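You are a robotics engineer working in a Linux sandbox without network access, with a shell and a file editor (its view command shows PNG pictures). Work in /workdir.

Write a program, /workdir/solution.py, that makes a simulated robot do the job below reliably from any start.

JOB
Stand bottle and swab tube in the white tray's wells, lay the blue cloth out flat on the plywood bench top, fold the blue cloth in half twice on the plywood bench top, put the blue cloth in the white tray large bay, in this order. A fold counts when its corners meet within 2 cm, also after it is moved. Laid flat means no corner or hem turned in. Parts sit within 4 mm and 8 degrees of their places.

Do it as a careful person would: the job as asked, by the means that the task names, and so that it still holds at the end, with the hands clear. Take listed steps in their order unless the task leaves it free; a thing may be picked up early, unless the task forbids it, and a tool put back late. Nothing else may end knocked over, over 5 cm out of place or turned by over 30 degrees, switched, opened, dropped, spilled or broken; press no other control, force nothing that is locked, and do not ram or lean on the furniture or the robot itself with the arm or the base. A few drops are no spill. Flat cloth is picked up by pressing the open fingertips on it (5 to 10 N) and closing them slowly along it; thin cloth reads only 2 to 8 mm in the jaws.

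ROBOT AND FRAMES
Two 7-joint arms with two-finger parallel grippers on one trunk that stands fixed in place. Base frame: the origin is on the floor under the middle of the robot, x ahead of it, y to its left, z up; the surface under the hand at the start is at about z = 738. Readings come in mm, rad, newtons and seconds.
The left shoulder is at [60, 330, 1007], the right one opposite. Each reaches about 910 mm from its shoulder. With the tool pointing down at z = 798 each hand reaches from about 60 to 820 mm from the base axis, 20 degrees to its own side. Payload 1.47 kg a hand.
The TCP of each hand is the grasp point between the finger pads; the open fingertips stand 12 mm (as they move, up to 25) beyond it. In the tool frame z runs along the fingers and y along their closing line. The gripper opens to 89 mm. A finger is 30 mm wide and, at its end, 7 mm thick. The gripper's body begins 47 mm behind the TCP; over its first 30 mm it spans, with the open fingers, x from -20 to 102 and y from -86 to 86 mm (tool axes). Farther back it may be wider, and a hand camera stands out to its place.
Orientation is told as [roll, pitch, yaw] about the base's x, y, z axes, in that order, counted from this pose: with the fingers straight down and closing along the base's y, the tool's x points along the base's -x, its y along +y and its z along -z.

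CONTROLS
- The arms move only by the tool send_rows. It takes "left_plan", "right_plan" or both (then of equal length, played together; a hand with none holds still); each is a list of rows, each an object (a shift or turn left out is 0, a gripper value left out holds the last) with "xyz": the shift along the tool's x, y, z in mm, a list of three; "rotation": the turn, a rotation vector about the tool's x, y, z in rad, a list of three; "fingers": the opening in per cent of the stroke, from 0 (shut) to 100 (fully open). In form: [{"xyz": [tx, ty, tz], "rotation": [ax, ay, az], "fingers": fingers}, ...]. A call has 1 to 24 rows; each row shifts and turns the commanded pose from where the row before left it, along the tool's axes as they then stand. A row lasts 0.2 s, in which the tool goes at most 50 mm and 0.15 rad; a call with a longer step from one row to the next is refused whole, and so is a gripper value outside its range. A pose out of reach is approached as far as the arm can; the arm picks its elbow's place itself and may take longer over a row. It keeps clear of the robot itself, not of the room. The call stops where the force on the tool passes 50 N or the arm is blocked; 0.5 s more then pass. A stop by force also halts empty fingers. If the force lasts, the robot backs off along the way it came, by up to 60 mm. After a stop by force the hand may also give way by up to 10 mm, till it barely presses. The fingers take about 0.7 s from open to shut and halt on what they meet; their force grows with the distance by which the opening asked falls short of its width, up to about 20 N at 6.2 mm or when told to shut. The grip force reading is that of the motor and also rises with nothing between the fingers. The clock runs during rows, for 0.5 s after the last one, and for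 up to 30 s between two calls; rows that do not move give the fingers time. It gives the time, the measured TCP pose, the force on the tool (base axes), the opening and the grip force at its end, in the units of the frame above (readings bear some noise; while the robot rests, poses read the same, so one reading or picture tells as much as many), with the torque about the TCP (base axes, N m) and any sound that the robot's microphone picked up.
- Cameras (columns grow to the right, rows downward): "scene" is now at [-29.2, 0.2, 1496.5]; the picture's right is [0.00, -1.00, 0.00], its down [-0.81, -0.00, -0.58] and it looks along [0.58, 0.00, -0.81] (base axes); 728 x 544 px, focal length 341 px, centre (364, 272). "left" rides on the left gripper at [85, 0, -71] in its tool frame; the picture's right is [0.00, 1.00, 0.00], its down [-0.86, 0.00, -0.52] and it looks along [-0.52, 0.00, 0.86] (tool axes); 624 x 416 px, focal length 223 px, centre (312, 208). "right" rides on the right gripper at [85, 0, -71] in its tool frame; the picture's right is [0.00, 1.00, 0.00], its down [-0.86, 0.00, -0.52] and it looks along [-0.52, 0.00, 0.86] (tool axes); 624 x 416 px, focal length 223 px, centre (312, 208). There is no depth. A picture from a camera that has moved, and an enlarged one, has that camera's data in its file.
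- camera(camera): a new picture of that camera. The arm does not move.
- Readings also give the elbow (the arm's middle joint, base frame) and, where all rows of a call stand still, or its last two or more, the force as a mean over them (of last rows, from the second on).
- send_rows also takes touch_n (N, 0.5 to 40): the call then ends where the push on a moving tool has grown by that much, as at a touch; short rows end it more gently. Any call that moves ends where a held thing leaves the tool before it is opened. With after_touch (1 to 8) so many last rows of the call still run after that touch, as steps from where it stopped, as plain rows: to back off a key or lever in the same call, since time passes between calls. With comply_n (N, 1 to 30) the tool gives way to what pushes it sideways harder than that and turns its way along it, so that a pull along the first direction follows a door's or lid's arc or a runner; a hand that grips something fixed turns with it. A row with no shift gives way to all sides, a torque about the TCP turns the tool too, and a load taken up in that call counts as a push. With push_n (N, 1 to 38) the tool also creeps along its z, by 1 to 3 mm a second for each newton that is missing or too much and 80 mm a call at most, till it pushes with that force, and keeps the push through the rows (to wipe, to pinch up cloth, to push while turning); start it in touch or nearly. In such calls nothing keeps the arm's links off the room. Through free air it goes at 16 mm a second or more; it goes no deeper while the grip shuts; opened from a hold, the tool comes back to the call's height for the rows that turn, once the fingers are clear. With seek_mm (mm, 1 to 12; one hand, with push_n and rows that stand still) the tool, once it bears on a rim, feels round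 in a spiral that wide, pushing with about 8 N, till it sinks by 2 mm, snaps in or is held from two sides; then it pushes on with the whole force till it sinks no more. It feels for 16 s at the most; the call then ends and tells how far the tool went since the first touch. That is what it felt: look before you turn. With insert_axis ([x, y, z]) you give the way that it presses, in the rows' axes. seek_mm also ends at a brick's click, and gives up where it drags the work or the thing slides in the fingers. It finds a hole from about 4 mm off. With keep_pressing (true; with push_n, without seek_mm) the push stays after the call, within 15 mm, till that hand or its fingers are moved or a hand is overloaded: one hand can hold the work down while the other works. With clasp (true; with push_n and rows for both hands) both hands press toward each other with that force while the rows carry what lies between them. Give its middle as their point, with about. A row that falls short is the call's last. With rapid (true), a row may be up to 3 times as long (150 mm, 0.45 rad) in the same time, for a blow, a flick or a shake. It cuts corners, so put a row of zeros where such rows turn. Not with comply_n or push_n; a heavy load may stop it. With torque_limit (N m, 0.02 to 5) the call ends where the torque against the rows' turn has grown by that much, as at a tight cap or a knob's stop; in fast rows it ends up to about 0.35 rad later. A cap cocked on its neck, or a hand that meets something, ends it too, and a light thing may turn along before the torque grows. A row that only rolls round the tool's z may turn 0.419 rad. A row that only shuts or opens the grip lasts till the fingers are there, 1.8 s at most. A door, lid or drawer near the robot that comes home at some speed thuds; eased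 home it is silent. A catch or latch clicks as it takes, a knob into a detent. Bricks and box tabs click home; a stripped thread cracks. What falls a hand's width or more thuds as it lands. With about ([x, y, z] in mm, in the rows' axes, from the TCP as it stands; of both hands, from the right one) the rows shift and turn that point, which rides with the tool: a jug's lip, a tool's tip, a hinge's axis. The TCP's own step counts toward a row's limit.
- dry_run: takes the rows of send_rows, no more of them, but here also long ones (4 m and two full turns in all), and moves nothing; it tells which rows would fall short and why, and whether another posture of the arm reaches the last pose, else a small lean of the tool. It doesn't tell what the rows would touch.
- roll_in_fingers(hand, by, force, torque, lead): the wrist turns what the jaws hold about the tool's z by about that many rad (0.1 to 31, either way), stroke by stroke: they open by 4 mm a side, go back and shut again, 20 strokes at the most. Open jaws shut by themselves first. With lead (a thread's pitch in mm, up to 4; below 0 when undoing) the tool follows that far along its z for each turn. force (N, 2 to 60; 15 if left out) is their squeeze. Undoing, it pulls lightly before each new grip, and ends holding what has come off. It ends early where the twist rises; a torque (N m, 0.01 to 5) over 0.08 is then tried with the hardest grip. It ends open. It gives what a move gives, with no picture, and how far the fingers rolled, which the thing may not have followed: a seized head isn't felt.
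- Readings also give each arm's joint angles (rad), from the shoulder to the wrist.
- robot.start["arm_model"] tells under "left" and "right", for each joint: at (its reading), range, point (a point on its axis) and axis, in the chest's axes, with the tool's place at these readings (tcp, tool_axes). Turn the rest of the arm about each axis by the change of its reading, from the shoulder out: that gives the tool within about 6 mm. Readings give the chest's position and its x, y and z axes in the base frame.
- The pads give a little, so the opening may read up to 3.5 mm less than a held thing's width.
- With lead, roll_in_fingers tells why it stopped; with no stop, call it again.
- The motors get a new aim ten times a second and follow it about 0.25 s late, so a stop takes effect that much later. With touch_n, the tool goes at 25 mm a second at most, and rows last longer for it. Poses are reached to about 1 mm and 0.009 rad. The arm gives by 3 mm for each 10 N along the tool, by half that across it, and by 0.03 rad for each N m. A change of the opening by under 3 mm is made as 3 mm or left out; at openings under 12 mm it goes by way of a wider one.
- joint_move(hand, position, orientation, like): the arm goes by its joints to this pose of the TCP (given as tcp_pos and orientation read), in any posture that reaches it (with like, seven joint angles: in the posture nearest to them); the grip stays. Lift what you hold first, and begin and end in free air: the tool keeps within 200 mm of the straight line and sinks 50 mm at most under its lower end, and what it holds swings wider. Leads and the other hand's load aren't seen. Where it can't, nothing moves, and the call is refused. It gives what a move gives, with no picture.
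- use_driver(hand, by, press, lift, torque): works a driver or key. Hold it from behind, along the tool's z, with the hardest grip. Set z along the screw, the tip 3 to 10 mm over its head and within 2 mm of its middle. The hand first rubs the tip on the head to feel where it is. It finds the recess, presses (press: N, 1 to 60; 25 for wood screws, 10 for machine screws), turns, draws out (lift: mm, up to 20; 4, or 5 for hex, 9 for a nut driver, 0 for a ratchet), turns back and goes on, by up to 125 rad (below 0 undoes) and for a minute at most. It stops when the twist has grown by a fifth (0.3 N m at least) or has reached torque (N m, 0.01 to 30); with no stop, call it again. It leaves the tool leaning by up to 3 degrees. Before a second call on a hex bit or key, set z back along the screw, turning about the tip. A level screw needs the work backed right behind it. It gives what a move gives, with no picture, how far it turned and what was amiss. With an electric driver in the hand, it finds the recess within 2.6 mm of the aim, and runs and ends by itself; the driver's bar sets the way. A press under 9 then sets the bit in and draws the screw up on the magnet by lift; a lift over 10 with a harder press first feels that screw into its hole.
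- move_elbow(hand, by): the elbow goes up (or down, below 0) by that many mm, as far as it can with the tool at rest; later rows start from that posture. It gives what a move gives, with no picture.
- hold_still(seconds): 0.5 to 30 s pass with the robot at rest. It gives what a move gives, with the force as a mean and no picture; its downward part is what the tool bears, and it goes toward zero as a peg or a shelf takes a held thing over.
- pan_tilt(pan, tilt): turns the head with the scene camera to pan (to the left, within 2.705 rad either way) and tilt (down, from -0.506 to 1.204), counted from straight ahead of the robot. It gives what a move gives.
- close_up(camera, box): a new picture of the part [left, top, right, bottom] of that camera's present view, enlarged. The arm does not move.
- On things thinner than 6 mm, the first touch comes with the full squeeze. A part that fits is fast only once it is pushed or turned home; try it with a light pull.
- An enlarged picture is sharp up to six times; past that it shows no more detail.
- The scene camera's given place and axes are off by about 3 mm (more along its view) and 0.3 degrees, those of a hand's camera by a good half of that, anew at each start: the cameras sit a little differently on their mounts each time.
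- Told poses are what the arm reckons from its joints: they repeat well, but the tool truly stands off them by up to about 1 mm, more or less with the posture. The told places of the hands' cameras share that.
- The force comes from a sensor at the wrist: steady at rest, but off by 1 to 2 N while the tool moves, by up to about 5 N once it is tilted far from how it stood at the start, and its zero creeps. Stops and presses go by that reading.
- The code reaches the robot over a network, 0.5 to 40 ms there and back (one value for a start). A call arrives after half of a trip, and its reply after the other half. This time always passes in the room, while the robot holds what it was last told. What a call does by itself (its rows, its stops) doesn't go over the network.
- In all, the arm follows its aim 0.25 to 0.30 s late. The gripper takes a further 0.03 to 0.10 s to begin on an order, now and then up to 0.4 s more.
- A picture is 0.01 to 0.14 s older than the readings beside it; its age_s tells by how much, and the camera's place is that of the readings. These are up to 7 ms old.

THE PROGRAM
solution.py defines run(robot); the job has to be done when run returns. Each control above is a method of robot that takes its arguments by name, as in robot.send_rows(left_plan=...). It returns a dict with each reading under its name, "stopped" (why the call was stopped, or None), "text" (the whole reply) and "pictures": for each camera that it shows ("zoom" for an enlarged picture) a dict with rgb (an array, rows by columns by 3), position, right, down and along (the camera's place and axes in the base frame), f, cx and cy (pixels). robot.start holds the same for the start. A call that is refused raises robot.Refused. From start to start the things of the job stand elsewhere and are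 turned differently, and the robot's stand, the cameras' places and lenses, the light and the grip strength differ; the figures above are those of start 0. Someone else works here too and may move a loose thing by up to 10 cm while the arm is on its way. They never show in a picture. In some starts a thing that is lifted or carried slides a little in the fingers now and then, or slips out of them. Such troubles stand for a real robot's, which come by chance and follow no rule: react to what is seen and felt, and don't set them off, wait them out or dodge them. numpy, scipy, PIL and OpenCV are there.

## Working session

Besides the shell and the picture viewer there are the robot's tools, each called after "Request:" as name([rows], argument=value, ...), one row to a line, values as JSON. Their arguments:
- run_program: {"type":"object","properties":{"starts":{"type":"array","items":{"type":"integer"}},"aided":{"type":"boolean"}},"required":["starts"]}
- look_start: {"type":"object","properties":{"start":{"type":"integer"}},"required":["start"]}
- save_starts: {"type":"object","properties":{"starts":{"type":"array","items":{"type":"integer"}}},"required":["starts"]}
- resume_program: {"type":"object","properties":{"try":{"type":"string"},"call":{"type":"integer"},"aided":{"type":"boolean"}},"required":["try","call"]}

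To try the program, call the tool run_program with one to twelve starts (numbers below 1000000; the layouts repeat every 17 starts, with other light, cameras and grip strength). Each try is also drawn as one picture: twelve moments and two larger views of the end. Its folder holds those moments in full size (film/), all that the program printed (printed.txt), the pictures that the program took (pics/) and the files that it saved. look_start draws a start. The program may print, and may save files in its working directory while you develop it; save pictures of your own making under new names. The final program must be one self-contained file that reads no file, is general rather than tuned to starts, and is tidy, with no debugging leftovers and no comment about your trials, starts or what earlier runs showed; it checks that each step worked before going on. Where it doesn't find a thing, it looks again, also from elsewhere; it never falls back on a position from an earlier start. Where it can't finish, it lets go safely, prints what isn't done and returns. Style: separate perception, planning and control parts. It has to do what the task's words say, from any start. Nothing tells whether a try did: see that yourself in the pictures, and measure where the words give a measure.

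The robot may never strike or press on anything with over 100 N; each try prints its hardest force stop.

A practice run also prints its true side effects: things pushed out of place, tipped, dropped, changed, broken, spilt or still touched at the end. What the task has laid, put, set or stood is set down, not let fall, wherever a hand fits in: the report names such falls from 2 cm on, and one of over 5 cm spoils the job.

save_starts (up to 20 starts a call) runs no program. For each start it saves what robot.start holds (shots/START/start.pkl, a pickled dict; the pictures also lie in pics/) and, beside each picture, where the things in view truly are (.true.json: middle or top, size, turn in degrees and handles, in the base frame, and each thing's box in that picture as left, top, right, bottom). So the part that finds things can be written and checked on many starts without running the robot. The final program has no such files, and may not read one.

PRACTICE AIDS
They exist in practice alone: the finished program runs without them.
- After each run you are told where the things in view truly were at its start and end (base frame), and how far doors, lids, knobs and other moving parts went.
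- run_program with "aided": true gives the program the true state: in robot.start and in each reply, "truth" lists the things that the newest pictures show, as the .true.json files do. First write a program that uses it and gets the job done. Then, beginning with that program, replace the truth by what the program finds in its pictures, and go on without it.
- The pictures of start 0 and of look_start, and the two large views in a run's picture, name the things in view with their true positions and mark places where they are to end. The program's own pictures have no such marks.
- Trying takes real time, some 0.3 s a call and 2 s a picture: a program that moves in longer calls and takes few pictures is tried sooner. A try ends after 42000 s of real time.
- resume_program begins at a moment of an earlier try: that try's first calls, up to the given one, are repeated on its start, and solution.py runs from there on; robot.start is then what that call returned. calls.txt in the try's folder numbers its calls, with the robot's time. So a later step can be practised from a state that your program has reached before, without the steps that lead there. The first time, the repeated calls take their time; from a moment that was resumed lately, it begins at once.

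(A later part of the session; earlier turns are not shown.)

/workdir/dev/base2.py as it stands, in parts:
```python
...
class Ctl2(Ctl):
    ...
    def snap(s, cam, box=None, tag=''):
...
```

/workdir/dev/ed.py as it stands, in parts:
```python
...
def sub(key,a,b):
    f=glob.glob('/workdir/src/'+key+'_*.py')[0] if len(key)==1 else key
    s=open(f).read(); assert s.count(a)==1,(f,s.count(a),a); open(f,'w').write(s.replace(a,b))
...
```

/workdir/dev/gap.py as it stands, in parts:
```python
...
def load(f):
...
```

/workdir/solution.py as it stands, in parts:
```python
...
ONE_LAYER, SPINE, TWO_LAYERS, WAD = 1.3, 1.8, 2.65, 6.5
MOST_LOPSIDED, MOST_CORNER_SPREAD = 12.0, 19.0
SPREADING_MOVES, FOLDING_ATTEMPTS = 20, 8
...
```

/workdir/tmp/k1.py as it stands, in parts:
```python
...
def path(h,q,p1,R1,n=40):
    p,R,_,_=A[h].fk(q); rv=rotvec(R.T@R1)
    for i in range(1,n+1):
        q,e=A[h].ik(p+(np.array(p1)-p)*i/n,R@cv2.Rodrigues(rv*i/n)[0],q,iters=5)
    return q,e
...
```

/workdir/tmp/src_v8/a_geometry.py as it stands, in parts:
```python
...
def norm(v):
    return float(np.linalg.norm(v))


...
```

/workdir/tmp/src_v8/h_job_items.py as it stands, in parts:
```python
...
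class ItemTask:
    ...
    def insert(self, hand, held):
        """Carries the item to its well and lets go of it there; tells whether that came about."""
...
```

```bash
cd /workdir && cat src/z_dev.py; ls runs/078_start226 runs/078_start226/pics | head -150 | tr '\n' ' '; cat dev/view.py dev/ed.py
```

```text
# ---------------- dev harness
import pickle, time, traceback
np.set_printoptions(precision=1, suppress=True, linewidth=170)
class Spy:
    """Wraps the robot: saves pictures with the truth and logs calls."""
    def __init__(s, robot):
        s.r = robot; s.Refused = robot.Refused; s.k = 0; s.t0 = time.time(); s.truth = robot.start.get('truth'); s.calls = 0
        s.start = dict(robot.start); s.verbose = True; s.tag = ''
        if 'left_tcp_pos' not in s.start: s.start.update(robot.hold_still(seconds=0.5))
        if len(s.start.get('pictures') or {}) < 3: s.start['pictures'] = {c: robot.camera(camera=c)['pictures'][c] for c in ('scene', 'left', 'right')}
        s.start.setdefault('arm_model', MODEL0); s.start.setdefault('chest position', [0, 0, 1006.8])
        s.last = s.start; s.log = open('log.txt', 'w')
    def thing(s, key):
        for t in s.truth or []:
            if key in t['name']: return t
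    def say(s, *a):
        print('[%.0f]' % s.last.get('time', 0), *a, end=' '); print('   >>', *a, file=s.log, flush=True)
    def __getattr__(s, name):
        f = getattr(s.r, name)
        def call(**kw):
            t = time.time(); r = f(**kw); s.calls += 1
            if name in ('camera', 'close_up'):
                cam = kw['camera']; pic = r['pictures'][cam if name == 'camera' else 'zoom']; s.k += 1
                d = dict(pic); d['rgb'] = cv2.imencode('.png', pic['rgb'][:, :, ::-1])[1]
                d['truth'] = s.truth = r.get('truth'); d['state'] = {k: v for k, v in s.last.items() if k not in ('pictures', 'text', 'truth', 'arm_model')}
                d['table'] = getattr(getattr(s, 'body', None), 'table', None)
                pickle.dump(d, open('snap%03d_%s%s.pkl' % (s.k, cam, s.tag), 'wb'))
                print(s.calls, name, cam, 'snap', s.k, 'wall %.1f' % (time.time() - t), file=s.log, flush=True)
            elif 'left_tcp_pos' in r:
                s.last = r
                hands = [h for h in SIDE if h + '_plan' in kw or kw.get('hand') == h]
                print(s.calls, name, 't=%.1f wall %.1f' % (r['time'], time.time() - t), {k: (len(v) if k.endswith('plan') else v) for k, v in kw.items() if k not in ('like', 'orientation', 'position')}, (r['stopped'] or '')[:120], file=s.log)
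                for h in hands: print('      ', h, r[h + '_tcp_pos'], 'F', r[h + '_wrist_force'], 'o', r[h + '_opening'], r[h + '_grasp_force'], 'q', np.round(r[h + '_joint angles'], 1).tolist(), file=s.log)
                for l in r['text'].split('\n'):
                    if any(w in l for w in ('short', 'sound', 'thud', 'left the', 'slid', 'slip')) and 'none' not in l.lower(): print('       !', l[:260], file=s.log)
                s.log.flush()
            return r
        return call


def hook(owner, name, before=None, after=None):
    f = owner[name] if isinstance(owner, dict) else getattr(owner, name)
    def g(*a, **k):
        if before: before(*a, **k)
        r = f(*a, **k)
        if after: after(r, *a, **k)
        return r
    owner.__setitem__(name, g) if isinstance(owner, dict) else setattr(owner, name, g)


def start_dev(robot):
    global note, log, gaps, SPY
    import sys
    spy = SPY = Spy(robot); G = globals()
    def note(*a): 'corners lie' in a[0] or 'uneven' in a[0] or spy.say(*[{'The cloth lies flat.': 'FLAT', 'The cloth has moved.': 'MOVED', 'The bottle slipped.': 'Bslip', 'The swab tube slipped.': 'Tslip'}.get(w, w) for w in a])
    def log(*a): print('   >>', *a, file=spy.log, flush=True)
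    def say(*a): print(*a, end=' '); log('say', *a)
    def own(): return np.array(spy.thing('cloth')['own_corners'])
    def record(hands):
        name = sys._getframe(2).f_code.co_name; pts = [sh.pinch.point for sh in hands.shares.values()]; t = spy.thing('cloth')
        name = {'shake_out': ('single', 'pair')[len(pts) - 1], 'hands_over': 'fold%d' % (1 + bool(hands.lay.radius)), '<genexpr>': 'stroke'}.get(name, name)
        near = ['%d:%.0f' % (np.argmin(d), d.min()) for d in [np.linalg.norm((own() - p)[:, :2], axis=1) for p in pts]] if t else ''
        log('#%d' % spy.k, t and t['lies_open'], name, ''.join(h[0] for h in hands.shares), *near, 'lead %.0f dir %.0f' % (np.degrees(bearing(hands.lead)), np.degrees(bearing(hands.lay.direction))))
        if name == 'fold1' and abs(bearing(hands.lead)) > 0.8: name += 'LR'[int(bearing(hands.lead) < 0)]
        if name != 'stroke': print({'single': 's', 'pair': 'p', 'draw': 'D'}.get(name, name), end=' ')
        pickle.dump({'name': name, 'score': 0, 'pinches': [tuple(sh.pinch)[:2] for sh in hands.shares.values()], 'lay': tuple(hands.lay)}, open('act%03d.pkl' % spy.k, 'wb'))
    hook(ClothHands, 'approach', record)
    def state(r, task):
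        t = spy.thing('cloth'); c = task.cloth
        log('state A %.2f' % c.share, c.sheet.lengths, np.array(misfit(c)), t and t['own_corners']); log('diag', c.sheet.diagonals, 'at', np.array(task.place.bench.coordinates(c.middle)), 'room %.0f' % task.room.width)
        print('%.0f' % (100 * (t['lies_open'] if t else c.share)), end=' ')
    hook(ClothTask, 'locate', None, state)
    hook(ClothTask, 'hands_for', None, lambda r, task, pinches, *a: r or log('cannot', [p.point for p in pinches]))
    hook(ItemTask, 'uncover', None, lambda r, *a: r and say('unc'))
    hook(Body, 'go_by_joints', None, lambda r, b, hand, pose, q: r or (say('REFUSED'), log(hand, b.joints(hand), q, b.pose(hand).p, pose.p)))
    hook(ItemTask, 'lay_handier', lambda *a: say('handier'))
    hook(G, 'bluntness', None, lambda r, *a: (log if r is not None and r < 8.5 else say)('b%.0f' % r if r is not None else 'b?'))
    hook(G, 'lopsidedness', None, lambda r, *a: say('e%.0f' % r) if abs(r) > 10 else log('say e%.0f' % r))
    hook(G, 'corner_spread', None, lambda r, *a: say('k%.0f' % r))
    hook(G, 'is_rectangle', None, lambda r, c, a, b, s: r or s < 8 or (a > 200 and c.share < 0.35) or say('R', c.sheet.lengths.round().astype(int), np.round(misfit(c))))
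    hook(ClothTask, 'corners_meet', lambda *a: setattr(spy, 'tag', '_k'), lambda *a: setattr(spy, 'tag', ''))
    hook(ClothTask, 'shake_out', lambda t, l, b, s, f: f and say('FLIP'))
    QUIET = G.get('QUIET')
    hook(G, 'cloth_shift', None, lambda r, *a: log('shift', r))
    hook(G, 'plan_strokes', None, lambda r, *a: r or say('nostroke'))
    hook(ClothHands, 'unpinch', lambda h: say('un(%s)' % ' '.join('%s%.1f' % (k[0], h.body.opening(k)) for k in h.shares)))
    spy.layer = np.arange(4) * 0.01
    def held(r, hands, *a):
        if r: say('o', *[hands.body.opening(h) for h in hands.shares])
    hook(ClothHands, 'take_hold', None, held)
    def aimed(hands):
        if not hands.lay.radius: spy.layer = np.arange(4) * 0.01
        if spy.thing('cloth'):
            spy.layer = np.where((own() - hands.start) @ hands.lead < 0, round(spy.layer.max()) + 1 + spy.layer, round(spy.layer.max()) - spy.layer); log('layers', spy.layer)
    hook(ClothHands, 'lift_straight', aimed)
    def gaps(n, lead=None):
        if not spy.thing('cloth'): return
        o = own(); pairs = sorted(itertools.combinations(range(4), 2), key=lambda p: apart(o[p[0]], o[p[1]]))
        if n == 0:
            say('z%.0f' % (o[:, 2].max() - spy.body.table), 'diag %.0f %.0f' % (norm(o[0] - o[2]), norm(o[1] - o[3])))
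        elif n == 1:
            d = [o[max(p, key=lambda i: spy.layer[i])] - o[min(p, key=lambda i: spy.layer[i])] for p in pairs[:2]]
            say('G1', *['(%.0f %.0f)' % (-v @ lead, v @ left_of(lead)) for v in d])
        else:
            say('G%d=%.0f' % (n, max(norm(o[i] - o[j]) for i, j in pairs))); q = o[np.argsort(spy.layer)]; q = q - q[0]
            log('offsets', *['(%.0f %.0f %.0f)' % (-v @ lead, v @ left_of(lead), v[2]) for v in q[1:]])
    spy.pending = 0
    hook(ClothTask, 'fold_across', lambda t: gaps(0))
    hook(ClothHands, 'lift_straight', lambda h: setattr(spy, 'pending', 1 + bool(h.lay.radius)))
    hook(ClothHands, 'lead_in', lambda h: setattr(spy, 'pending', 3))
    hook(ClothHands, 'draw', lambda h: h.span < 150 and setattr(spy, 'pending', 2))
    def after(r, t):
        ahead = t.place.bench.ahead
        if spy.pending: gaps(spy.pending, ahead if spy.pending == 1 else left_of(ahead))
        if spy.pending == 3:
            tr = t.place.tray; o = t.cloth.outline - tr.bay(); a, l = o @ tr.ahead, o @ left_of(tr.ahead)
            log('inbay %.0f %.0f %.0f %.0f' % (a.min(), a.max(), l.min(), l.max()), tr.scale)
        spy.pending = 0
    hook(ClothTask, 'locate', None, after)
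    place = Workplace(spy); spy.body = place.body
    return spy, place

LAYOUTS = [[565.0, -233.0], [597.0, -334.0], [579.0, -156.0], [484.0, -222.0], [552.0, -158.0], [567.0, -228.0], [656.0, -151.0], [622.0, -159.0], [583.0, -224.0], [539.0, -197.0], [591.0, -226.0], [588.0, -188.0], [579.0, -142.0], [639.0, -135.0], [559.0, -216.0], [518.0, -154.0], [558.0, -215.0]]
def layout_of(robot):
    c = [t for t in robot.start["truth"] if "cloth" in t["name"]][0]["centre"][:2]
    return int(np.argmin(np.linalg.norm(np.array(LAYOUTS) - c, axis=1)))


def resume_dev(robot):
    spy, place = start_dev(robot)
    place.eyes.look('scene'); place.body.table = spy.thing('bench')['top'][2]
    place.overview(); place.find_bench()
    return spy, place


def peek(place, hand, point, sides, height=45, half=45):
    for a in sides:
        pose = Pose(point - heading(a) * 35 + UP * (height + 25), tool_axes(-UP, heading(a)))
        place.body.prepare(hand, [pose]); place.body.move(hand, shifted(pose, UP * 60), pose, opening=80, settle=1)
        place.eyes.look(hand, point + CIRCLE * half + UP * 10)
runs/078_start226: act024.pkl act027.pkl act031.pkl act035.pkl act039.pkl act043.pkl act047.pkl act048.pkl act053.pkl act054.pkl act059.pkl act064.pkl act068.pkl act072.pkl act073.pkl act078.pkl act079.pkl act084.pkl calls.txt film film.png log.txt pics printed.txt snap001_scene.pkl snap002_scene.pkl snap003_left.pkl snap004_right.pkl snap005_scene.pkl snap006_scene.pkl snap007_scene.pkl snap008_right.pkl snap009_right.pkl snap010_scene.pkl snap011_left.pkl snap012_left.pkl snap013_left.pkl snap014_scene.pkl snap015_scene.pkl snap016_right.pkl snap017_right.pkl snap018_scene.pkl snap019_left.pkl snap020_left.pkl snap021_left.pkl snap022_scene.pkl snap023_scene.pkl snap024_scene.pkl snap025_right.pkl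 snap026_scene.pkl snap027_scene.pkl snap028_right.pkl snap029_left.pkl snap030_scene.pkl snap031_scene.pkl snap032_left.pkl snap033_right.pkl snap034_scene.pkl snap035_scene.pkl snap036_right.pkl snap037_left.pkl snap038_scene.pkl snap039_scene.pkl snap040_left.pkl snap041_right.pkl snap042_scene.pkl snap043_scene.pkl snap044_left.pkl snap045_right.pkl snap046_scene.pkl snap047_scene.pkl snap048_right.pkl snap049_left.pkl snap050_right.pkl snap051_left.pkl snap052_scene.pkl snap053_scene.pkl snap054_right.pkl snap055_left.pkl snap056_right.pkl snap057_left.pkl snap058_scene.pkl snap059_scene.pkl snap060_left.pkl snap061_right.pkl snap062_left.pkl snap063_scene.pkl snap064_scene.pkl snap065_left.pkl snap066_right.pkl snap067_scene.pkl snap068_scene.pkl snap069_left.pkl snap070_right.pkl snap071_scene.pkl snap072_scene.pkl snap073_right.pkl snap074_left.pkl snap075_right.pkl snap076_left.pkl snap077_scene.pkl snap078_scene.pkl snap079_right.pkl snap080_left.pkl snap081_right.pkl snap082_left.pkl snap083_scene.pkl snap084_scene.pkl snap085_left.pkl snap086_right.pkl snap087_left.pkl snap088_scene.pkl snap089_scene.pkl solution.py  runs/078_start226/pics: 000_left.json 000_left.png 000_right.json 000_right.png 000_scene.json 000_scene.png 002_zoom.json 002_zoom.png 003_scene.json 003_scene.png 005_zoom.json 005_zoom.png 013_zoom.json 013_zoom.png 019_zoom.json 019_zoom.png 020_scene.json 020_scene.png 021_zoom.json 021_zoom.png 025_zoom.json 025_zoom.png 032_zoom.json 032_zoom.png 041_zoom.json 041_zoom.png 043_zoom.json 043_zoom.png 051_zoom.json 051_zoom.png 052_zoom.json 052_zoom.png 061_zoom.json import sys, glob, pickle, cv2, numpy as np, os
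def load(f):
    d=pickle.load(open(f,'rb')); d['rgb']=cv2.imdecode(d['rgb'],1)[:,:,::-1].copy(); return d
def project(pic, P):
    d = np.atleast_2d(P) - pic['position']; z = d @ pic['along']
    return np.column_stack([pic['cx'] + pic['f'] * (d @ pic['right']) / z, pic['cy'] + pic['f'] * (d @ pic['down']) / z])
def draw(f):
    d=load(f); im=d['rgb'][:,:,::-1].copy()
    for t in d['truth'] or []:
        if 'own_corners' in t:
            for i,(u,v) in enumerate(project(d,np.array(t['own_corners']))):
                if abs(u)<5000 and abs(v)<5000:
                    cv2.circle(im,(int(u),int(v)),3,(0,0,255),1); cv2.putText(im,str(i),(int(u)+4,int(v)-4),0,0.5,(0,0,255),1)
    return im
def grid(ims,labs,cols,w,out):
    h=int(w*max(i.shape[0]/i.shape[1] for i in ims)); res=[]
    for lab,i in zip(labs,ims):
        s=w/i.shape[1]; j=cv2.resize(i,(w,min(h,int(i.shape[0]*s))),interpolation=cv2.INTER_AREA if s<1 else cv2.INTER_CUBIC)
        k=np.zeros((h,w,3),np.uint8); k[:j.shape[0]]=j
        cv2.putText(k,lab,(3,14),0,0.45,(0,0,0),3); cv2.putText(k,lab,(3,14),0,0.45,(0,255,255),1); res.append(k)
    while len(res)%cols: res.append(res[0]*0)
    cv2.imwrite(out,np.vstack([np.hstack(res[i:i+cols]) for i in range(0,len(res),cols)]))
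if __name__=='__main__':
    cols,w=int(sys.argv[1]),int(sys.argv[2])
    fs=sys.argv[3:] or sorted(glob.glob(sorted(glob.glob('runs/*'))[-1]+'/**/snap*.pkl',recursive=True))
    grid([draw(f) for f in fs],[f.split('/')[1][:3]+' '+os.path.basename(f)[4:-4] for f in fs],cols,w,'tmp/a.png')
import glob
def sub(key,a,b):
    f=glob.glob('/workdir/src/'+key+'_*.py')[0] if len(key)==1 else key
    s=open(f).read(); assert s.count(a)==1,(f,s.count(a),a); open(f,'w').write(s.replace(a,b))
def block(key,start,end,new):
    f=glob.glob('/workdir/src/'+key+'_*.py')[0] if len(key)==1 else key
    s=open(f).read(); assert s.count(start)==1,(f,s.count(start),start); i=s.index(start); j=len(s) if end is None else s.index(end,i+1)
    open(f,'w').write(s[:i]+new+s[j:])
```

```bash
cd /workdir && python dev/view.py 3 620 runs/078_start226/snap059* runs/078_start226/snap06[0124]* runs/078_start226/snap087*; grep -h "say e" runs/07[0-9]*/log.txt | awk '{print $3}' | tr '\n' ' '
```

```text
e-2 e6 e2 e-6 e-2 e2 e-4 e-2 e0 e0 e1 e1 e3 e-1 e0 e5 e5 e2 e-0 e0 e3 e-2 e-8 e1 e-1 e1 e2 e-3 e4 e3 e-5 e-2 e-2 e2 e-8 e2 e-2 e7 e1 e-2 e-1 e0 e-6 e2 e0 e1 e-4 e5 e-5 e-3 e0 e-3 e8 e-2 e8 e4 e0 e-3 e-6 e4 e-1 e0 e1 e1 e2 e0 e0 e6 e-1 e3 e-1 e2 e4 e6 e-3 e4 e4 e3 e1 e6 e2 e-3 e-7 e1 e6 e-4 e2 e0 e-2 e-0 e-6 e2 e2 e3 e-6 e5 e-1 e-4 e1 e1 e3 e0 e-2 e0 e-4 e-1 e-1 e0 e5 e0 e-6 e4 e6 e-2 e1 e4 e1 e-6 e4 e1 e3 e-0 e-2 e1 e6 e-4 e12 e8 e-3 e14 e14 e-2 e2 e-1 e2 e-4 e2 e-4 e-10 e-8 e-2 e-2 e-3 e-4 e7 e-5 e0 e2 e6 e2 e5 e-0 e2 e5 e-3 e-2 e-2 e4 e9 e6 e-1 
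```

View /workdir/tmp/a.png

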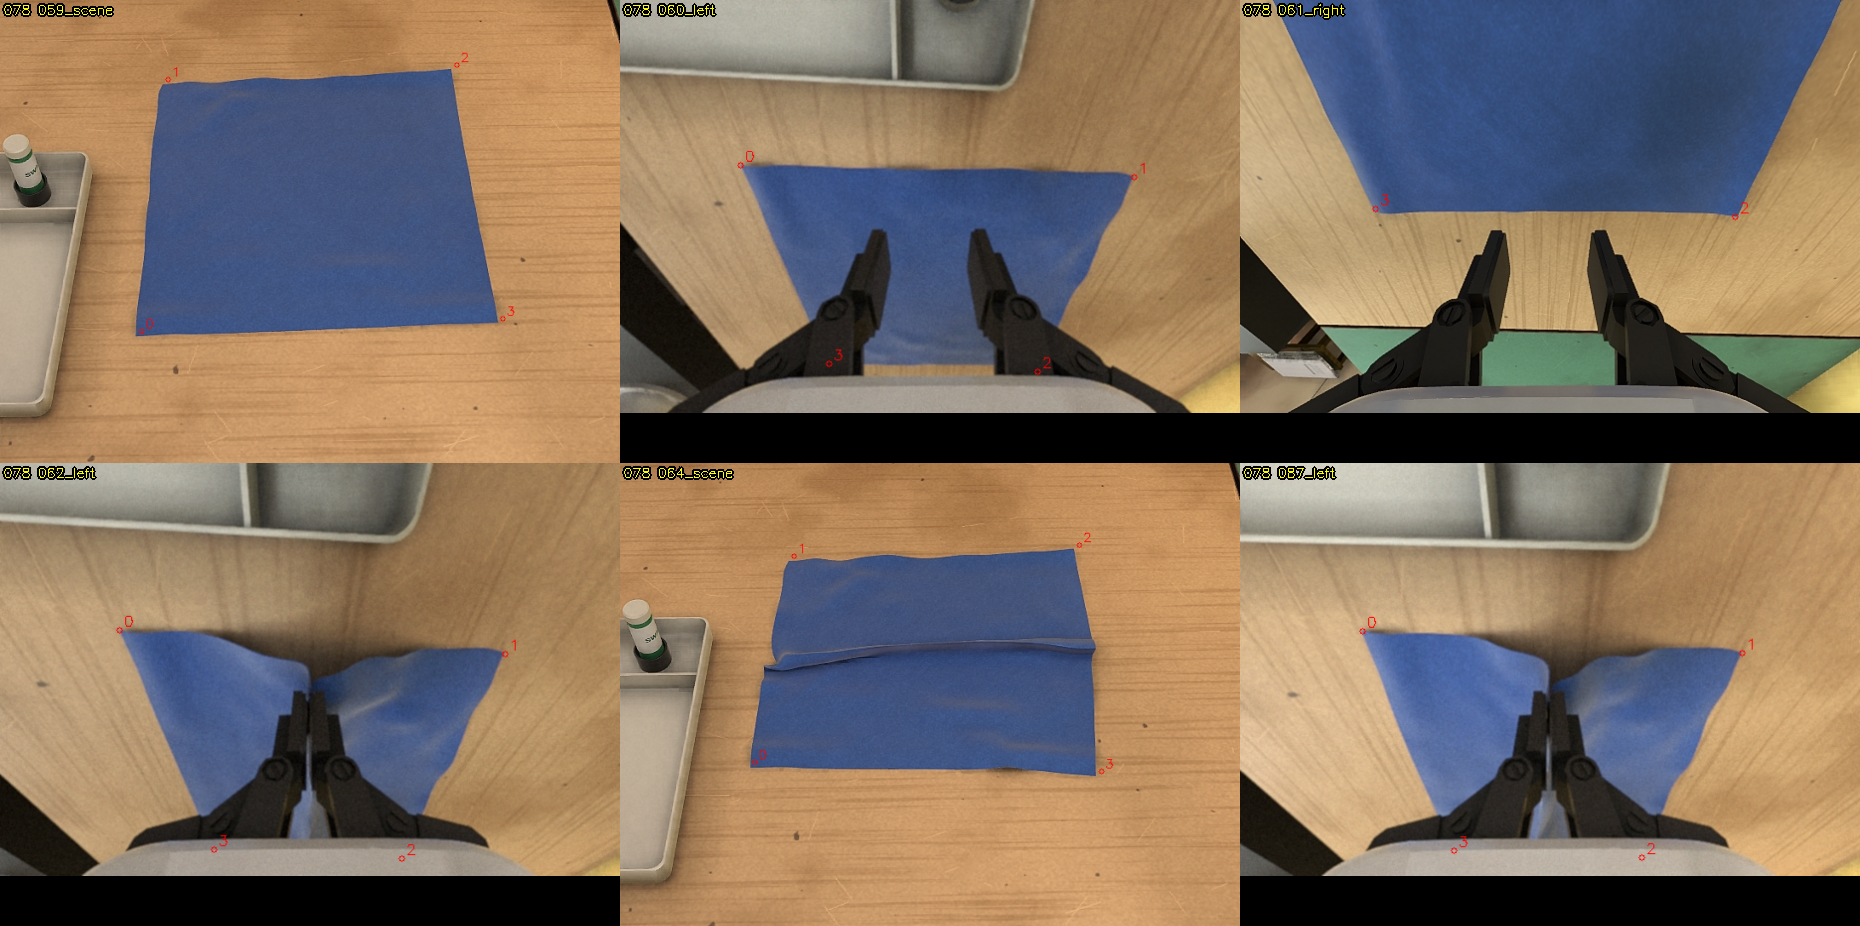

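```bash
cd /workdir && cat > tmp/lop.py <<'E'
import sys,glob,re,pickle,numpy as np
sys.path.insert(0,'dev')
np.set_printoptions(precision=0,suppress=True)
rows=[]
for log in sorted(glob.glob('runs/0[67][0-9]_*/log.txt')):
    L=open(log).read().split('\n'); d=log[:-7]; snap=None; cur=[]; mode=None
    for l in L:
        m=re.search(r'(camera|close_up) (\w+) snap (\d+)',l)
        if m: snap=(m[2],int(m[3]))
        if re.search(r'>> #\d+ .* fold',l): cur=[]; mode=re.search(r'fold\d',l)[0]
        m=re.search(r'say e(-?\d+)',l)
        if m and mode=='fold1': cur.append((snap[0][0],int(m[1])))
        m=re.search(r'say G1 (.*)',l)
        if m and cur: rows.append((d[5:-1],cur,m[1])); cur=[]
        if 'say un(' in l and cur: rows.append((d[5:-1],cur,'REJ')); cur=[]
for r in rows:
    if max(abs(e) for _,e in r[1])>=8: print(r)
print(len(rows))
E
python tmp/lop.py
python - <<'E'
import pickle,numpy as np
np.set_printoptions(precision=1,suppress=True)
for k in ('060_left','062_left','085_left','087_left'):
    d=pickle.load(open('/workdir/runs/078_start226/snap%s.pkl'%k,'rb'))
    o=np.array([t for t in d['truth'] if 'own_corners' in t][0]['own_corners']); p=np.array(d['state']['left_tcp_pos'])
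    print(k,p,(o-p)[:2], np.linalg.norm((o-p)[:2,:2],axis=1))
E
```

```text
('062_start34', [('l', -3), ('r', -8)], '(3 2) (-1 10)')
('062_start38', [('l', -3), ('r', -9)], '(-0 4) (2 6)')
('068_start45', [('l', 5), ('r', 8)], '(-0 -2) (4 1)')
('068_start49', [('l', -2), ('r', 10)], '(-2 1) (-3 -7)')
('068_start54', [('l', -11), ('r', 1)], '(-1 -5) (1 -9)')
('068_start56', [('l', -1), ('r', 10)], '(-1 -3) (3 4)')
('073_start132', [('l', -2), ('r', -8)], '(0 3) (3 4)')
('073_start55', [('l', 2), ('r', -8)], '(-1 -4) (0 -5)')
('076_start213', [('l', -3), ('r', 8)], '(2 4) (3 4)')
('076_start215', [('l', 8), ('r', 4)], '(3 6) (-2 7)')
('078_start225', [('l', 12), ('r', 8)], '(-2 -3) (-1 4)')
('078_start226', [('l', 14)], 'REJ')
('078_start226', [('l', 14)], 'REJ')
('078_start228', [('l', -4), ('r', -10)], '(-0 2) (7 5)')
('078_start232', [('l', 9), ('r', 6)], '(1 -0) (0 3)')
95
060_left [592.4 130.5 850.6] [[-158.4   17.5 -105.6]
 [ 174.6   10.5 -105.6]] [159.4 174.9]
062_left [598.6 124.3 813. ] [[-124.6   29.7  -68. ]
 [ 137.4   15.7  -68. ]] [128.1 138.3]
085_left [589.5 131.6 853. ] [[-158.5   24.4 -108. ]
 [ 175.5    8.4 -108. ]] [160.4 175.7]
087_left [595.9 128.2 813.2] [[-120.9   32.8  -68.2]
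 [ 137.1   11.8  -68.2]] [125.3 137.6]
```

```bash
cd /workdir && python - <<'E'
import sys; sys.path.insert(0,'dev')
from ed import *
sub('i','MOST_LOPSIDED, MOST_CORNER_SPREAD = 12.0, 19.0','MOST_LOPSIDED, MOST_CORNER_SPREAD = 17.0, 19.0')
E
cat src/[a-y]_*.py > solution.py && python dev/unused.py; cp solution.py tmp/sol_u2.py; cp -r src tmp/src_u2; cat dev/fin.py; cat src/a_geometry.py | head -60; awk 'length>135' solution.py | wc -l
```

```text
2254 lines; longest 135 6
exec(open('/workdir/solution.py').read())
import glob,json,os
END={200:([547,458,803],[569,352,783],[447,383],-78,[[355,284,747],[357,283,742],[356,286,742],[354,284,748]]),
201:([568,383,795],[571,275,776],[457,325],-88,[[336,235,735],[337,234,735],[330,232,738],[332,236,739]]),
202:([597,441,797],[589,333,778],[480,396],-94,[[349,331,738],[353,329,737],[351,331,737],[351,329,742]]),
203:([534,383,803],[543,277,784],[428,320],-85,[[318,224,748],[324,228,745],[318,232,744],[322,226,749]]),
205:([680,257,805],[668,154,786],[567,219],-96,[[437,154,752],[442,153,750],[438,159,747],[438,154,753]]),
206:([561,439,804],[569,336,785],[457,380],-86,[[341,288,750],[349,291,748],[344,293,746],[344,292,752]]),
207:([551,376,802],[544,268,782],[436,329],-93,[[302,258,745],[309,262,743],[307,261,742],[306,261,755]]),
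208:([676,426,796],[659,323,777],[558,392],-99,[[426,323,739],[430,324,738],[434,323,737],[432,325,737]]),
209:([611,366,806],[609,264,787],[503,319],-92,[[380,235,756],[383,234,755],[384,236,752],[382,235,752]])}
ims=[]
for s,(b,t,c,a,o) in END.items():
    ah=heading(np.radians(a+90)); c=np.r_[c,0]
    f=lambda p:'(%.0f %.0f)'%((p-c)@ah,(p-c)@left_of(ah))
    print(s,'bottle',f(np.array(b)),'tube',f(np.array(t)),'gap %.0f'%max(norm(np.subtract(p,q)) for p,q in itertools.combinations(o,2)))
    fs=sorted(glob.glob(f'runs/074_start{s}/pics/*.json'),key=lambda f:int(os.path.basename(f).split('_')[0]))
    j=json.load(open(fs[-1])); im=cv2.imread(fs[-1][:-4]+'png')
    if s==200: print(j)
    try:
        v=View(dict(j,rgb=im[:,:,::-1])); r=v.region(cube(at_height(c,770),165)*[1,1,0.3]+UP*540); im=im[r]
    except Exception as e: print(e)
    im=cv2.resize(im,(400,330)); cv2.putText(im,str(s),(5,20),0,0.7,(0,0,255),2); ims.append(im)
cv2.imwrite('tmp/a.png',np.vstack([np.hstack(ims[i:i+3]) for i in (0,3,6)]))
"""Stands a bottle and a swab tube in a tray's wells, then spreads, folds and stows a cloth.

Parts: geometry, perception, planning, control, and the job that strings them together.
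Lengths are in mm, angles in rad, places in the robot's base frame.
"""
import copy
import itertools
from collections import namedtuple

import cv2
import numpy as np
from scipy.ndimage import gaussian_filter1d, maximum_filter1d
from scipy.optimize import minimize
from scipy.spatial.transform import Rotation

# ======================================================================================
# Geometry
# ======================================================================================

UP = np.array([0.0, 0.0, 1.0])
AHEAD = np.array([1.0, 0.0, 0.0])
SIDE = {'left': 1, 'right': -1}
TOOL_AT_ZERO = np.diag([-1.0, 1.0, -1.0])
STROKE = 89.0
FINGER_HALF_WIDTH = 15.0

Pose = namedtuple('Pose', 'p R')


class Failure(Exception):
    """A step that cannot be done."""


class Slip(Exception):
    """A carried thing has left its hold."""


def norm(v):
    return float(np.linalg.norm(v))


def unit(v):
    return np.asarray(v, float) / max(norm(v), 1e-9)


def level(v):
    """The horizontal unit vector along v."""
    return unit([v[0], v[1], 0.0])


def left_of(v):
    return np.array([-v[1], v[0], 0.0])


def heading(angle):
    return np.array([np.cos(angle), np.sin(angle), 0.0])


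def bearing(v):
    return float(np.arctan2(v[1], v[0]))
0
```

Request:
run_program(starts=[300,301,302,303,304,305,306,307,308,309,310,311], aided=false)

```text
start 300: the program ran to its end; ended at 477 s after 263 calls; force stops 0; side effects: none; picture: runs/079_start300/film.png
truly, at the start (base frame, mm): orange cleaner bottle middle [392.0, -150.0, 760.0], turned -71.0 degrees; green swab tube middle [392.0, -240.0, 755.0], turned -106.0 degrees; blue cloth middle [588.0, -188.0, 763.0], its own corners [[706.0, -255.0, 743.0], [664.0, -170.0, 743.0], [518.0, -122.0, 745.0], [538.0, -242.0, 763.0]], 27% lying open; plywood bench top top [711.0, 254.0, 742.0], turned -91.0 degrees; white tray large bay top [482.0, 359.0, 746.0], turned -91.0 degrees; white cleaning tray middle [519.0, 359.0, 756.0], turned -91.0 degrees
truly, at the end (base frame, mm): orange cleaner bottle middle [630.0, 407.0, 805.0], turned -70.0 degrees; green swab tube middle [627.0, 302.0, 786.0], turned -68.0 degrees; blue cloth middle [482.0, 359.0, 748.0], its own corners [[399.0, 290.0, 746.0], [398.0, 288.0, 749.0], [400.0, 280.0, 748.0], [404.0, 282.0, 747.0]], 26% lying open; plywood bench top top [711.0, 254.0, 742.0], turned -91.0 degrees; white tray large bay top [482.0, 359.0, 746.0], turned -91.0 degrees; white cleaning tray middle [519.0, 358.0, 756.0], turned -91.0 degrees
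The cloth lies flat.
The corners lie 12 mm apart.
The corners lie 8 mm apart.
Done.

start 301: the program ran to its end; ended at 529 s after 289 calls; force stops 0; side effects: none; picture: runs/079_start301/film.png
truly, at the start (base frame, mm): orange cleaner bottle middle [410.0, -111.0, 759.0], turned -80.0 degrees; green swab tube middle [390.0, -213.0, 753.0], turned -63.0 degrees; blue cloth middle [579.0, -142.0, 762.0], its own corners [[699.0, -206.0, 741.0], [656.0, -123.0, 741.0], [508.0, -79.0, 744.0], [531.0, -198.0, 762.0]], 27% lying open; plywood bench top top [690.0, 303.0, 741.0], turned -90.0 degrees; white tray large bay top [458.0, 402.0, 744.0], turned -90.0 degrees; white cleaning tray middle [495.0, 402.0, 755.0], turned -90.0 degrees
truly, at the end (base frame, mm): orange cleaner bottle middle [605.0, 454.0, 803.0], turned -75.0 degrees; green swab tube middle [605.0, 349.0, 784.0], turned -59.0 degrees; blue cloth middle [458.0, 394.0, 747.0], its own corners [[379.0, 315.0, 747.0], [382.0, 316.0, 747.0], [384.0, 315.0, 746.0], [381.0, 314.0, 745.0]], 26% lying open; plywood bench top top [690.0, 303.0, 741.0], turned -90.0 degrees; white tray large bay top [459.0, 401.0, 744.0], turned -90.0 degrees; white cleaning tray middle [495.0, 402.0, 755.0], turned -90.0 degrees; test monitor middle [722.0, -597.0, 837.0], turned -90.0 degrees
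The cloth lies flat.
The corners lie 6 mm apart.
The corners lie 2 mm apart.
Done.

start 302: the program ran to its end; ended at 561 s after 294 calls; force stops 0; side effects: none; picture: runs/079_start302/film.png
truly, at the start (base frame, mm): orange cleaner bottle middle [476.0, -141.0, 756.0], turned -92.0 degrees; green swab tube middle [454.0, -210.0, 750.0], turned -75.0 degrees; blue cloth middle [639.0, -135.0, 757.0], its own corners [[770.0, -172.0, 738.0], [710.0, -98.0, 738.0], [558.0, -88.0, 738.0], [600.0, -204.0, 744.0]], 28% lying open; plywood bench top top [658.0, 326.0, 737.0], turned -78.0 degrees; white tray large bay top [410.0, 375.0, 741.0], turned -78.0 degrees; white cleaning tray middle [447.0, 383.0, 752.0], turned -78.0 degrees
truly, at the end (base frame, mm): orange cleaner bottle middle [550.0, 457.0, 803.0], turned -66.0 degrees; green swab tube middle [568.0, 350.0, 783.0], turned -68.0 degrees; blue cloth middle [405.0, 373.0, 744.0], its own corners [[340.0, 285.0, 744.0], [341.0, 285.0, 745.0], [335.0, 291.0, 742.0], [338.0, 283.0, 743.0]], 26% lying open; plywood bench top top [658.0, 326.0, 737.0], turned -78.0 degrees; white tray large bay top [410.0, 374.0, 741.0], turned -79.0 degrees; white cleaning tray middle [447.0, 381.0, 752.0], turned -79.0 degrees
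The cloth lies flat.
The corners lie 8 mm apart.
The corners lie 2 mm apart.
Done.

start 303: the program ran to its end; ended at 613 s after 326 calls; force stops 0; side effects: none; picture: runs/079_start303/film.png
truly, at the start (base frame, mm): orange cleaner bottle middle [352.0, -143.0, 749.0], turned -85.0 degrees; green swab tube middle [388.0, -241.0, 743.0], turned -87.0 degrees; blue cloth middle [559.0, -216.0, 752.0], its own corners [[680.0, -276.0, 731.0], [634.0, -194.0, 731.0], [485.0, -154.0, 734.0], [512.0, -273.0, 751.0]], 27% lying open; plywood bench top top [656.0, 233.0, 730.0], turned -88.0 degrees; white tray large bay top [420.0, 324.0, 734.0], turned -88.0 degrees; white cleaning tray middle [457.0, 326.0, 745.0], turned -88.0 degrees
truly, at the end (base frame, mm): orange cleaner bottle middle [567.0, 386.0, 795.0], turned -79.0 degrees; green swab tube middle [565.0, 279.0, 776.0], turned -11.0 degrees; blue cloth middle [427.0, 340.0, 737.0], its own corners [[347.0, 263.0, 736.0], [352.0, 260.0, 736.0], [346.0, 260.0, 738.0], [347.0, 259.0, 739.0]], 26% lying open; plywood bench top top [656.0, 233.0, 730.0], turned -88.0 degrees; white tray large bay top [416.0, 334.0, 734.0], turned -90.0 degrees; white cleaning tray middle [453.0, 334.0, 745.0], turned -90.0 degrees
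The cloth lies flat.
The corners lie 5 mm apart.
The corners lie 3 mm apart.
Done.

start 304: the program ran to its end; ended at 584 s after 324 calls; force stops 0; side effects: none; picture: runs/079_start304/film.png
truly, at the start (base frame, mm): orange cleaner bottle middle [358.0, -112.0, 751.0], turned -103.0 degrees; green swab tube middle [355.0, -205.0, 745.0], turned -83.0 degrees; blue cloth middle [518.0, -154.0, 753.0], its own corners [[633.0, -227.0, 733.0], [596.0, -140.0, 733.0], [452.0, -79.0, 737.0], [460.0, -209.0, 740.0]], 28% lying open; plywood bench top top [666.0, 281.0, 732.0], turned -94.0 degrees; white tray large bay top [442.0, 399.0, 736.0], turned -94.0 degrees; white cleaning tray middle [480.0, 396.0, 747.0], turned -94.0 degrees
truly, at the end (base frame, mm): orange cleaner bottle middle [597.0, 441.0, 797.0], turned -69.0 degrees; green swab tube middle [589.0, 332.0, 778.0], turned -69.0 degrees; blue cloth middle [438.0, 397.0, 739.0], its own corners [[357.0, 318.0, 739.0], [357.0, 325.0, 738.0], [360.0, 323.0, 738.0], [358.0, 319.0, 739.0]], 26% lying open; plywood bench top top [666.0, 281.0, 732.0], turned -94.0 degrees; white tray large bay top [442.0, 399.0, 736.0], turned -94.0 degrees; white cleaning tray middle [480.0, 396.0, 747.0], turned -94.0 degrees; test monitor middle [623.0, -618.0, 829.0], turned -94.0 degrees
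The cloth lies flat.
The corners lie 10 mm apart.
The corners lie 6 mm apart.
Done.

start 305: the program ran to its end; ended at 750 s after 404 calls; force stops 0; side effects: none; picture: runs/079_start305/film.png
truly, at the start (base frame, mm): orange cleaner bottle middle [400.0, -189.0, 758.0], turned -94.0 degrees; green swab tube middle [409.0, -248.0, 753.0], turned -84.0 degrees; blue cloth middle [558.0, -215.0, 761.0], its own corners [[684.0, -268.0, 741.0], [632.0, -189.0, 741.0], [481.0, -158.0, 743.0], [515.0, -277.0, 758.0]], 27% lying open; plywood bench top top [631.0, 238.0, 740.0], turned -85.0 degrees; white tray large bay top [391.0, 316.0, 744.0], turned -85.0 degrees; white cleaning tray middle [427.0, 320.0, 754.0], turned -85.0 degrees
truly, at the end (base frame, mm): orange cleaner bottle middle [533.0, 382.0, 803.0], turned -91.0 degrees; green swab tube middle [542.0, 277.0, 784.0], turned -27.0 degrees; blue cloth middle [385.0, 311.0, 746.0], its own corners [[309.0, 228.0, 744.0], [313.0, 226.0, 745.0], [313.0, 225.0, 746.0], [314.0, 225.0, 748.0]], 26% lying open; plywood bench top top [631.0, 238.0, 740.0], turned -85.0 degrees; white tray large bay top [391.0, 316.0, 744.0], turned -85.0 degrees; white cleaning tray middle [427.0, 320.0, 754.0], turned -85.0 degrees
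The bottle slipped.
The cloth lies flat.
The corners lie 6 mm apart.
The corners lie 7 mm apart.
Done.

start 306: the program ran to its end; ended at 985 s after 530 calls; force stops 0; side effects: none; picture: runs/079_start306/film.png
truly, at the start (base frame, mm): orange cleaner bottle middle [381.0, -198.0, 757.0], turned -98.0 degrees; green swab tube middle [392.0, -288.0, 751.0], turned -100.0 degrees; blue cloth middle [565.0, -233.0, 760.0], its own corners [[686.0, -295.0, 739.0], [641.0, -213.0, 739.0], [492.0, -171.0, 742.0], [517.0, -290.0, 759.0]], 27% lying open; plywood bench top top [669.0, 214.0, 738.0], turned -89.0 degrees; white tray large bay top [434.0, 308.0, 742.0], turned -89.0 degrees; white cleaning tray middle [471.0, 309.0, 753.0], turned -89.0 degrees
truly, at the end (base frame, mm): orange cleaner bottle middle [583.0, 365.0, 803.0], turned -76.0 degrees; green swab tube middle [585.0, 257.0, 783.0], turned -19.0 degrees; blue cloth middle [434.0, 301.0, 745.0], its own corners [[356.0, 222.0, 750.0], [356.0, 221.0, 749.0], [352.0, 225.0, 743.0], [359.0, 221.0, 751.0]], 26% lying open; plywood bench top top [669.0, 214.0, 738.0], turned -89.0 degrees; white tray large bay top [434.0, 308.0, 742.0], turned -89.0 degrees; white cleaning tray middle [472.0, 309.0, 753.0], turned -89.0 degrees
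The cloth lies flat.
The corners lie 9 mm apart.
The corners lie 8 mm apart.
Done.

start 307: the program ran to its end; ended at 1112 s after 613 calls; force stops 0; side effects: none; picture: runs/079_start307/film.png
truly, at the start (base frame, mm): orange cleaner bottle middle [436.0, -287.0, 761.0], turned -100.0 degrees; green swab tube middle [441.0, -367.0, 756.0], turned -106.0 degrees; blue cloth middle [597.0, -334.0, 764.0], its own corners [[709.0, -410.0, 744.0], [674.0, -322.0, 744.0], [532.0, -265.0, 745.0], [542.0, -390.0, 755.0]], 26% lying open; plywood bench top top [752.0, 98.0, 743.0], turned -96.0 degrees; white tray large bay top [532.0, 220.0, 747.0], turned -96.0 degrees; white cleaning tray middle [568.0, 216.0, 757.0], turned -96.0 degrees
truly, at the end (base frame, mm): orange cleaner bottle middle [681.0, 259.0, 805.0], turned -58.0 degrees; green swab tube middle [669.0, 156.0, 786.0], turned -86.0 degrees; blue cloth middle [528.0, 226.0, 749.0], its own corners [[439.0, 155.0, 748.0], [446.0, 155.0, 750.0], [437.0, 161.0, 747.0], [443.0, 156.0, 748.0]], 26% lying open; plywood bench top top [752.0, 98.0, 743.0], turned -96.0 degrees; white tray large bay top [532.0, 225.0, 747.0], turned -96.0 degrees; white cleaning tray middle [567.0, 221.0, 757.0], turned -96.0 degrees
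The cloth lies flat.
The corners lie 3 mm apart.
The corners lie 8 mm apart.
Done.

start 308: the program ran to its end; ended at 571 s after 300 calls; force stops 0; side effects: none; picture: runs/079_start308/film.png
truly, at the start (base frame, mm): orange cleaner bottle middle [427.0, -161.0, 760.0], turned -85.0 degrees; green swab tube middle [424.0, -218.0, 754.0], turned -91.0 degrees; blue cloth middle [579.0, -156.0, 762.0], its own corners [[704.0, -212.0, 742.0], [654.0, -131.0, 742.0], [504.0, -99.0, 742.0], [529.0, -219.0, 753.0]], 28% lying open; plywood bench top top [659.0, 296.0, 742.0], turned -86.0 degrees; white tray large bay top [421.0, 378.0, 745.0], turned -86.0 degrees; white cleaning tray middle [457.0, 381.0, 756.0], turned -86.0 degrees
truly, at the end (base frame, mm): orange cleaner bottle middle [561.0, 442.0, 804.0], turned -59.0 degrees; green swab tube middle [567.0, 340.0, 785.0], turned -71.0 degrees; blue cloth middle [419.0, 373.0, 748.0], its own corners [[343.0, 292.0, 749.0], [353.0, 288.0, 747.0], [356.0, 287.0, 748.0], [346.0, 286.0, 749.0]], 25% lying open; plywood bench top top [659.0, 296.0, 742.0], turned -86.0 degrees; white tray large bay top [421.0, 384.0, 745.0], turned -87.0 degrees; white cleaning tray middle [456.0, 386.0, 756.0], turned -87.0 degrees
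The cloth lies flat.
The corners lie 9 mm apart.
The corners lie 8 mm apart.
Done.

start 309: the program ran to its end; ended at 528 s after 278 calls; force stops 0; side effects: none; picture: runs/079_start309/film.png
truly, at the start (base frame, mm): orange cleaner bottle middle [358.0, -181.0, 756.0], turned -83.0 degrees; green swab tube middle [299.0, -245.0, 751.0], turned -83.0 degrees; blue cloth middle [484.0, -222.0, 760.0], its own corners [[600.0, -291.0, 738.0], [561.0, -205.0, 738.0], [417.0, -152.0, 738.0], [430.0, -278.0, 743.0]], 26% lying open; plywood bench top top [625.0, 218.0, 738.0], turned -93.0 degrees; white tray large bay top [399.0, 332.0, 742.0], turned -93.0 degrees; white cleaning tray middle [436.0, 329.0, 752.0], turned -93.0 degrees
truly, at the end (base frame, mm): orange cleaner bottle middle [545.0, 378.0, 802.0], turned -106.0 degrees; green swab tube middle [535.0, 272.0, 782.0], turned -65.0 degrees; blue cloth middle [392.0, 331.0, 744.0], its own corners [[305.0, 258.0, 745.0], [313.0, 262.0, 744.0], [314.0, 256.0, 745.0], [312.0, 255.0, 746.0]], 27% lying open; plywood bench top top [625.0, 218.0, 738.0], turned -93.0 degrees; white tray large bay top [394.0, 338.0, 742.0], turned -96.0 degrees; white cleaning tray middle [430.0, 335.0, 752.0], turned -96.0 degrees; test monitor middle [596.0, -682.0, 834.0], turned -93.0 degrees
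The cloth lies flat.
The corners lie 14 mm apart.
The corners lie 8 mm apart.
Done.

start 310: the program ran to its end; ended at 666 s after 339 calls; force stops 0; side effects: none; picture: runs/079_start310/film.png
truly, at the start (base frame, mm): orange cleaner bottle middle [358.0, -93.0, 751.0], turned -111.0 degrees; green swab tube middle [397.0, -184.0, 745.0], turned -67.0 degrees; blue cloth middle [552.0, -158.0, 754.0], its own corners [[660.0, -241.0, 733.0], [630.0, -152.0, 733.0], [492.0, -84.0, 736.0], [496.0, -205.0, 754.0]], 27% lying open; plywood bench top top [735.0, 262.0, 733.0], turned -99.0 degrees; white tray large bay top [522.0, 398.0, 736.0], turned -99.0 degrees; white cleaning tray middle [558.0, 392.0, 747.0], turned -99.0 degrees
truly, at the end (base frame, mm): orange cleaner bottle middle [677.0, 429.0, 796.0], turned -80.0 degrees; green swab tube middle [658.0, 325.0, 777.0], turned -87.0 degrees; blue cloth middle [528.0, 405.0, 739.0], its own corners [[441.0, 336.0, 738.0], [443.0, 336.0, 741.0], [439.0, 340.0, 745.0], [442.0, 340.0, 737.0]], 27% lying open; plywood bench top top [735.0, 262.0, 733.0], turned -99.0 degrees; white tray large bay top [522.0, 402.0, 736.0], turned -100.0 degrees; white cleaning tray middle [558.0, 396.0, 747.0], turned -100.0 degrees; test monitor middle [617.0, -630.0, 829.0], turned -99.0 degrees
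The cloth lies flat.
The corners lie 9 mm apart.
The corners lie 4 mm apart.
Done.

start 311: the program ran to its end; ended at 541 s after 292 calls; force stops 0; side effects: none; picture: runs/079_start311/film.png
truly, at the start (base frame, mm): orange cleaner bottle middle [419.0, -183.0, 762.0], turned -96.0 degrees; green swab tube middle [418.0, -252.0, 756.0], turned -100.0 degrees; blue cloth middle [567.0, -228.0, 765.0], its own corners [[683.0, -296.0, 745.0], [643.0, -211.0, 745.0], [497.0, -161.0, 748.0], [517.0, -281.0, 765.0]], 26% lying open; plywood bench top top [694.0, 213.0, 744.0], turned -92.0 degrees; white tray large bay top [467.0, 321.0, 748.0], turned -92.0 degrees; white cleaning tray middle [503.0, 319.0, 758.0], turned -92.0 degrees
truly, at the end (base frame, mm): orange cleaner bottle middle [611.0, 366.0, 806.0], turned -77.0 degrees; green swab tube middle [608.0, 263.0, 787.0], turned -7.0 degrees; blue cloth middle [460.0, 311.0, 750.0], its own corners [[377.0, 232.0, 751.0], [381.0, 235.0, 749.0], [384.0, 232.0, 749.0], [379.0, 234.0, 750.0]], 27% lying open; plywood bench top top [694.0, 213.0, 744.0], turned -92.0 degrees; white tray large bay top [467.0, 320.0, 748.0], turned -92.0 degrees; white cleaning tray middle [503.0, 319.0, 758.0], turned -92.0 degrees
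The cloth lies flat.
The corners lie 4 mm apart.
The corners lie 1 mm apart.
Done.
```

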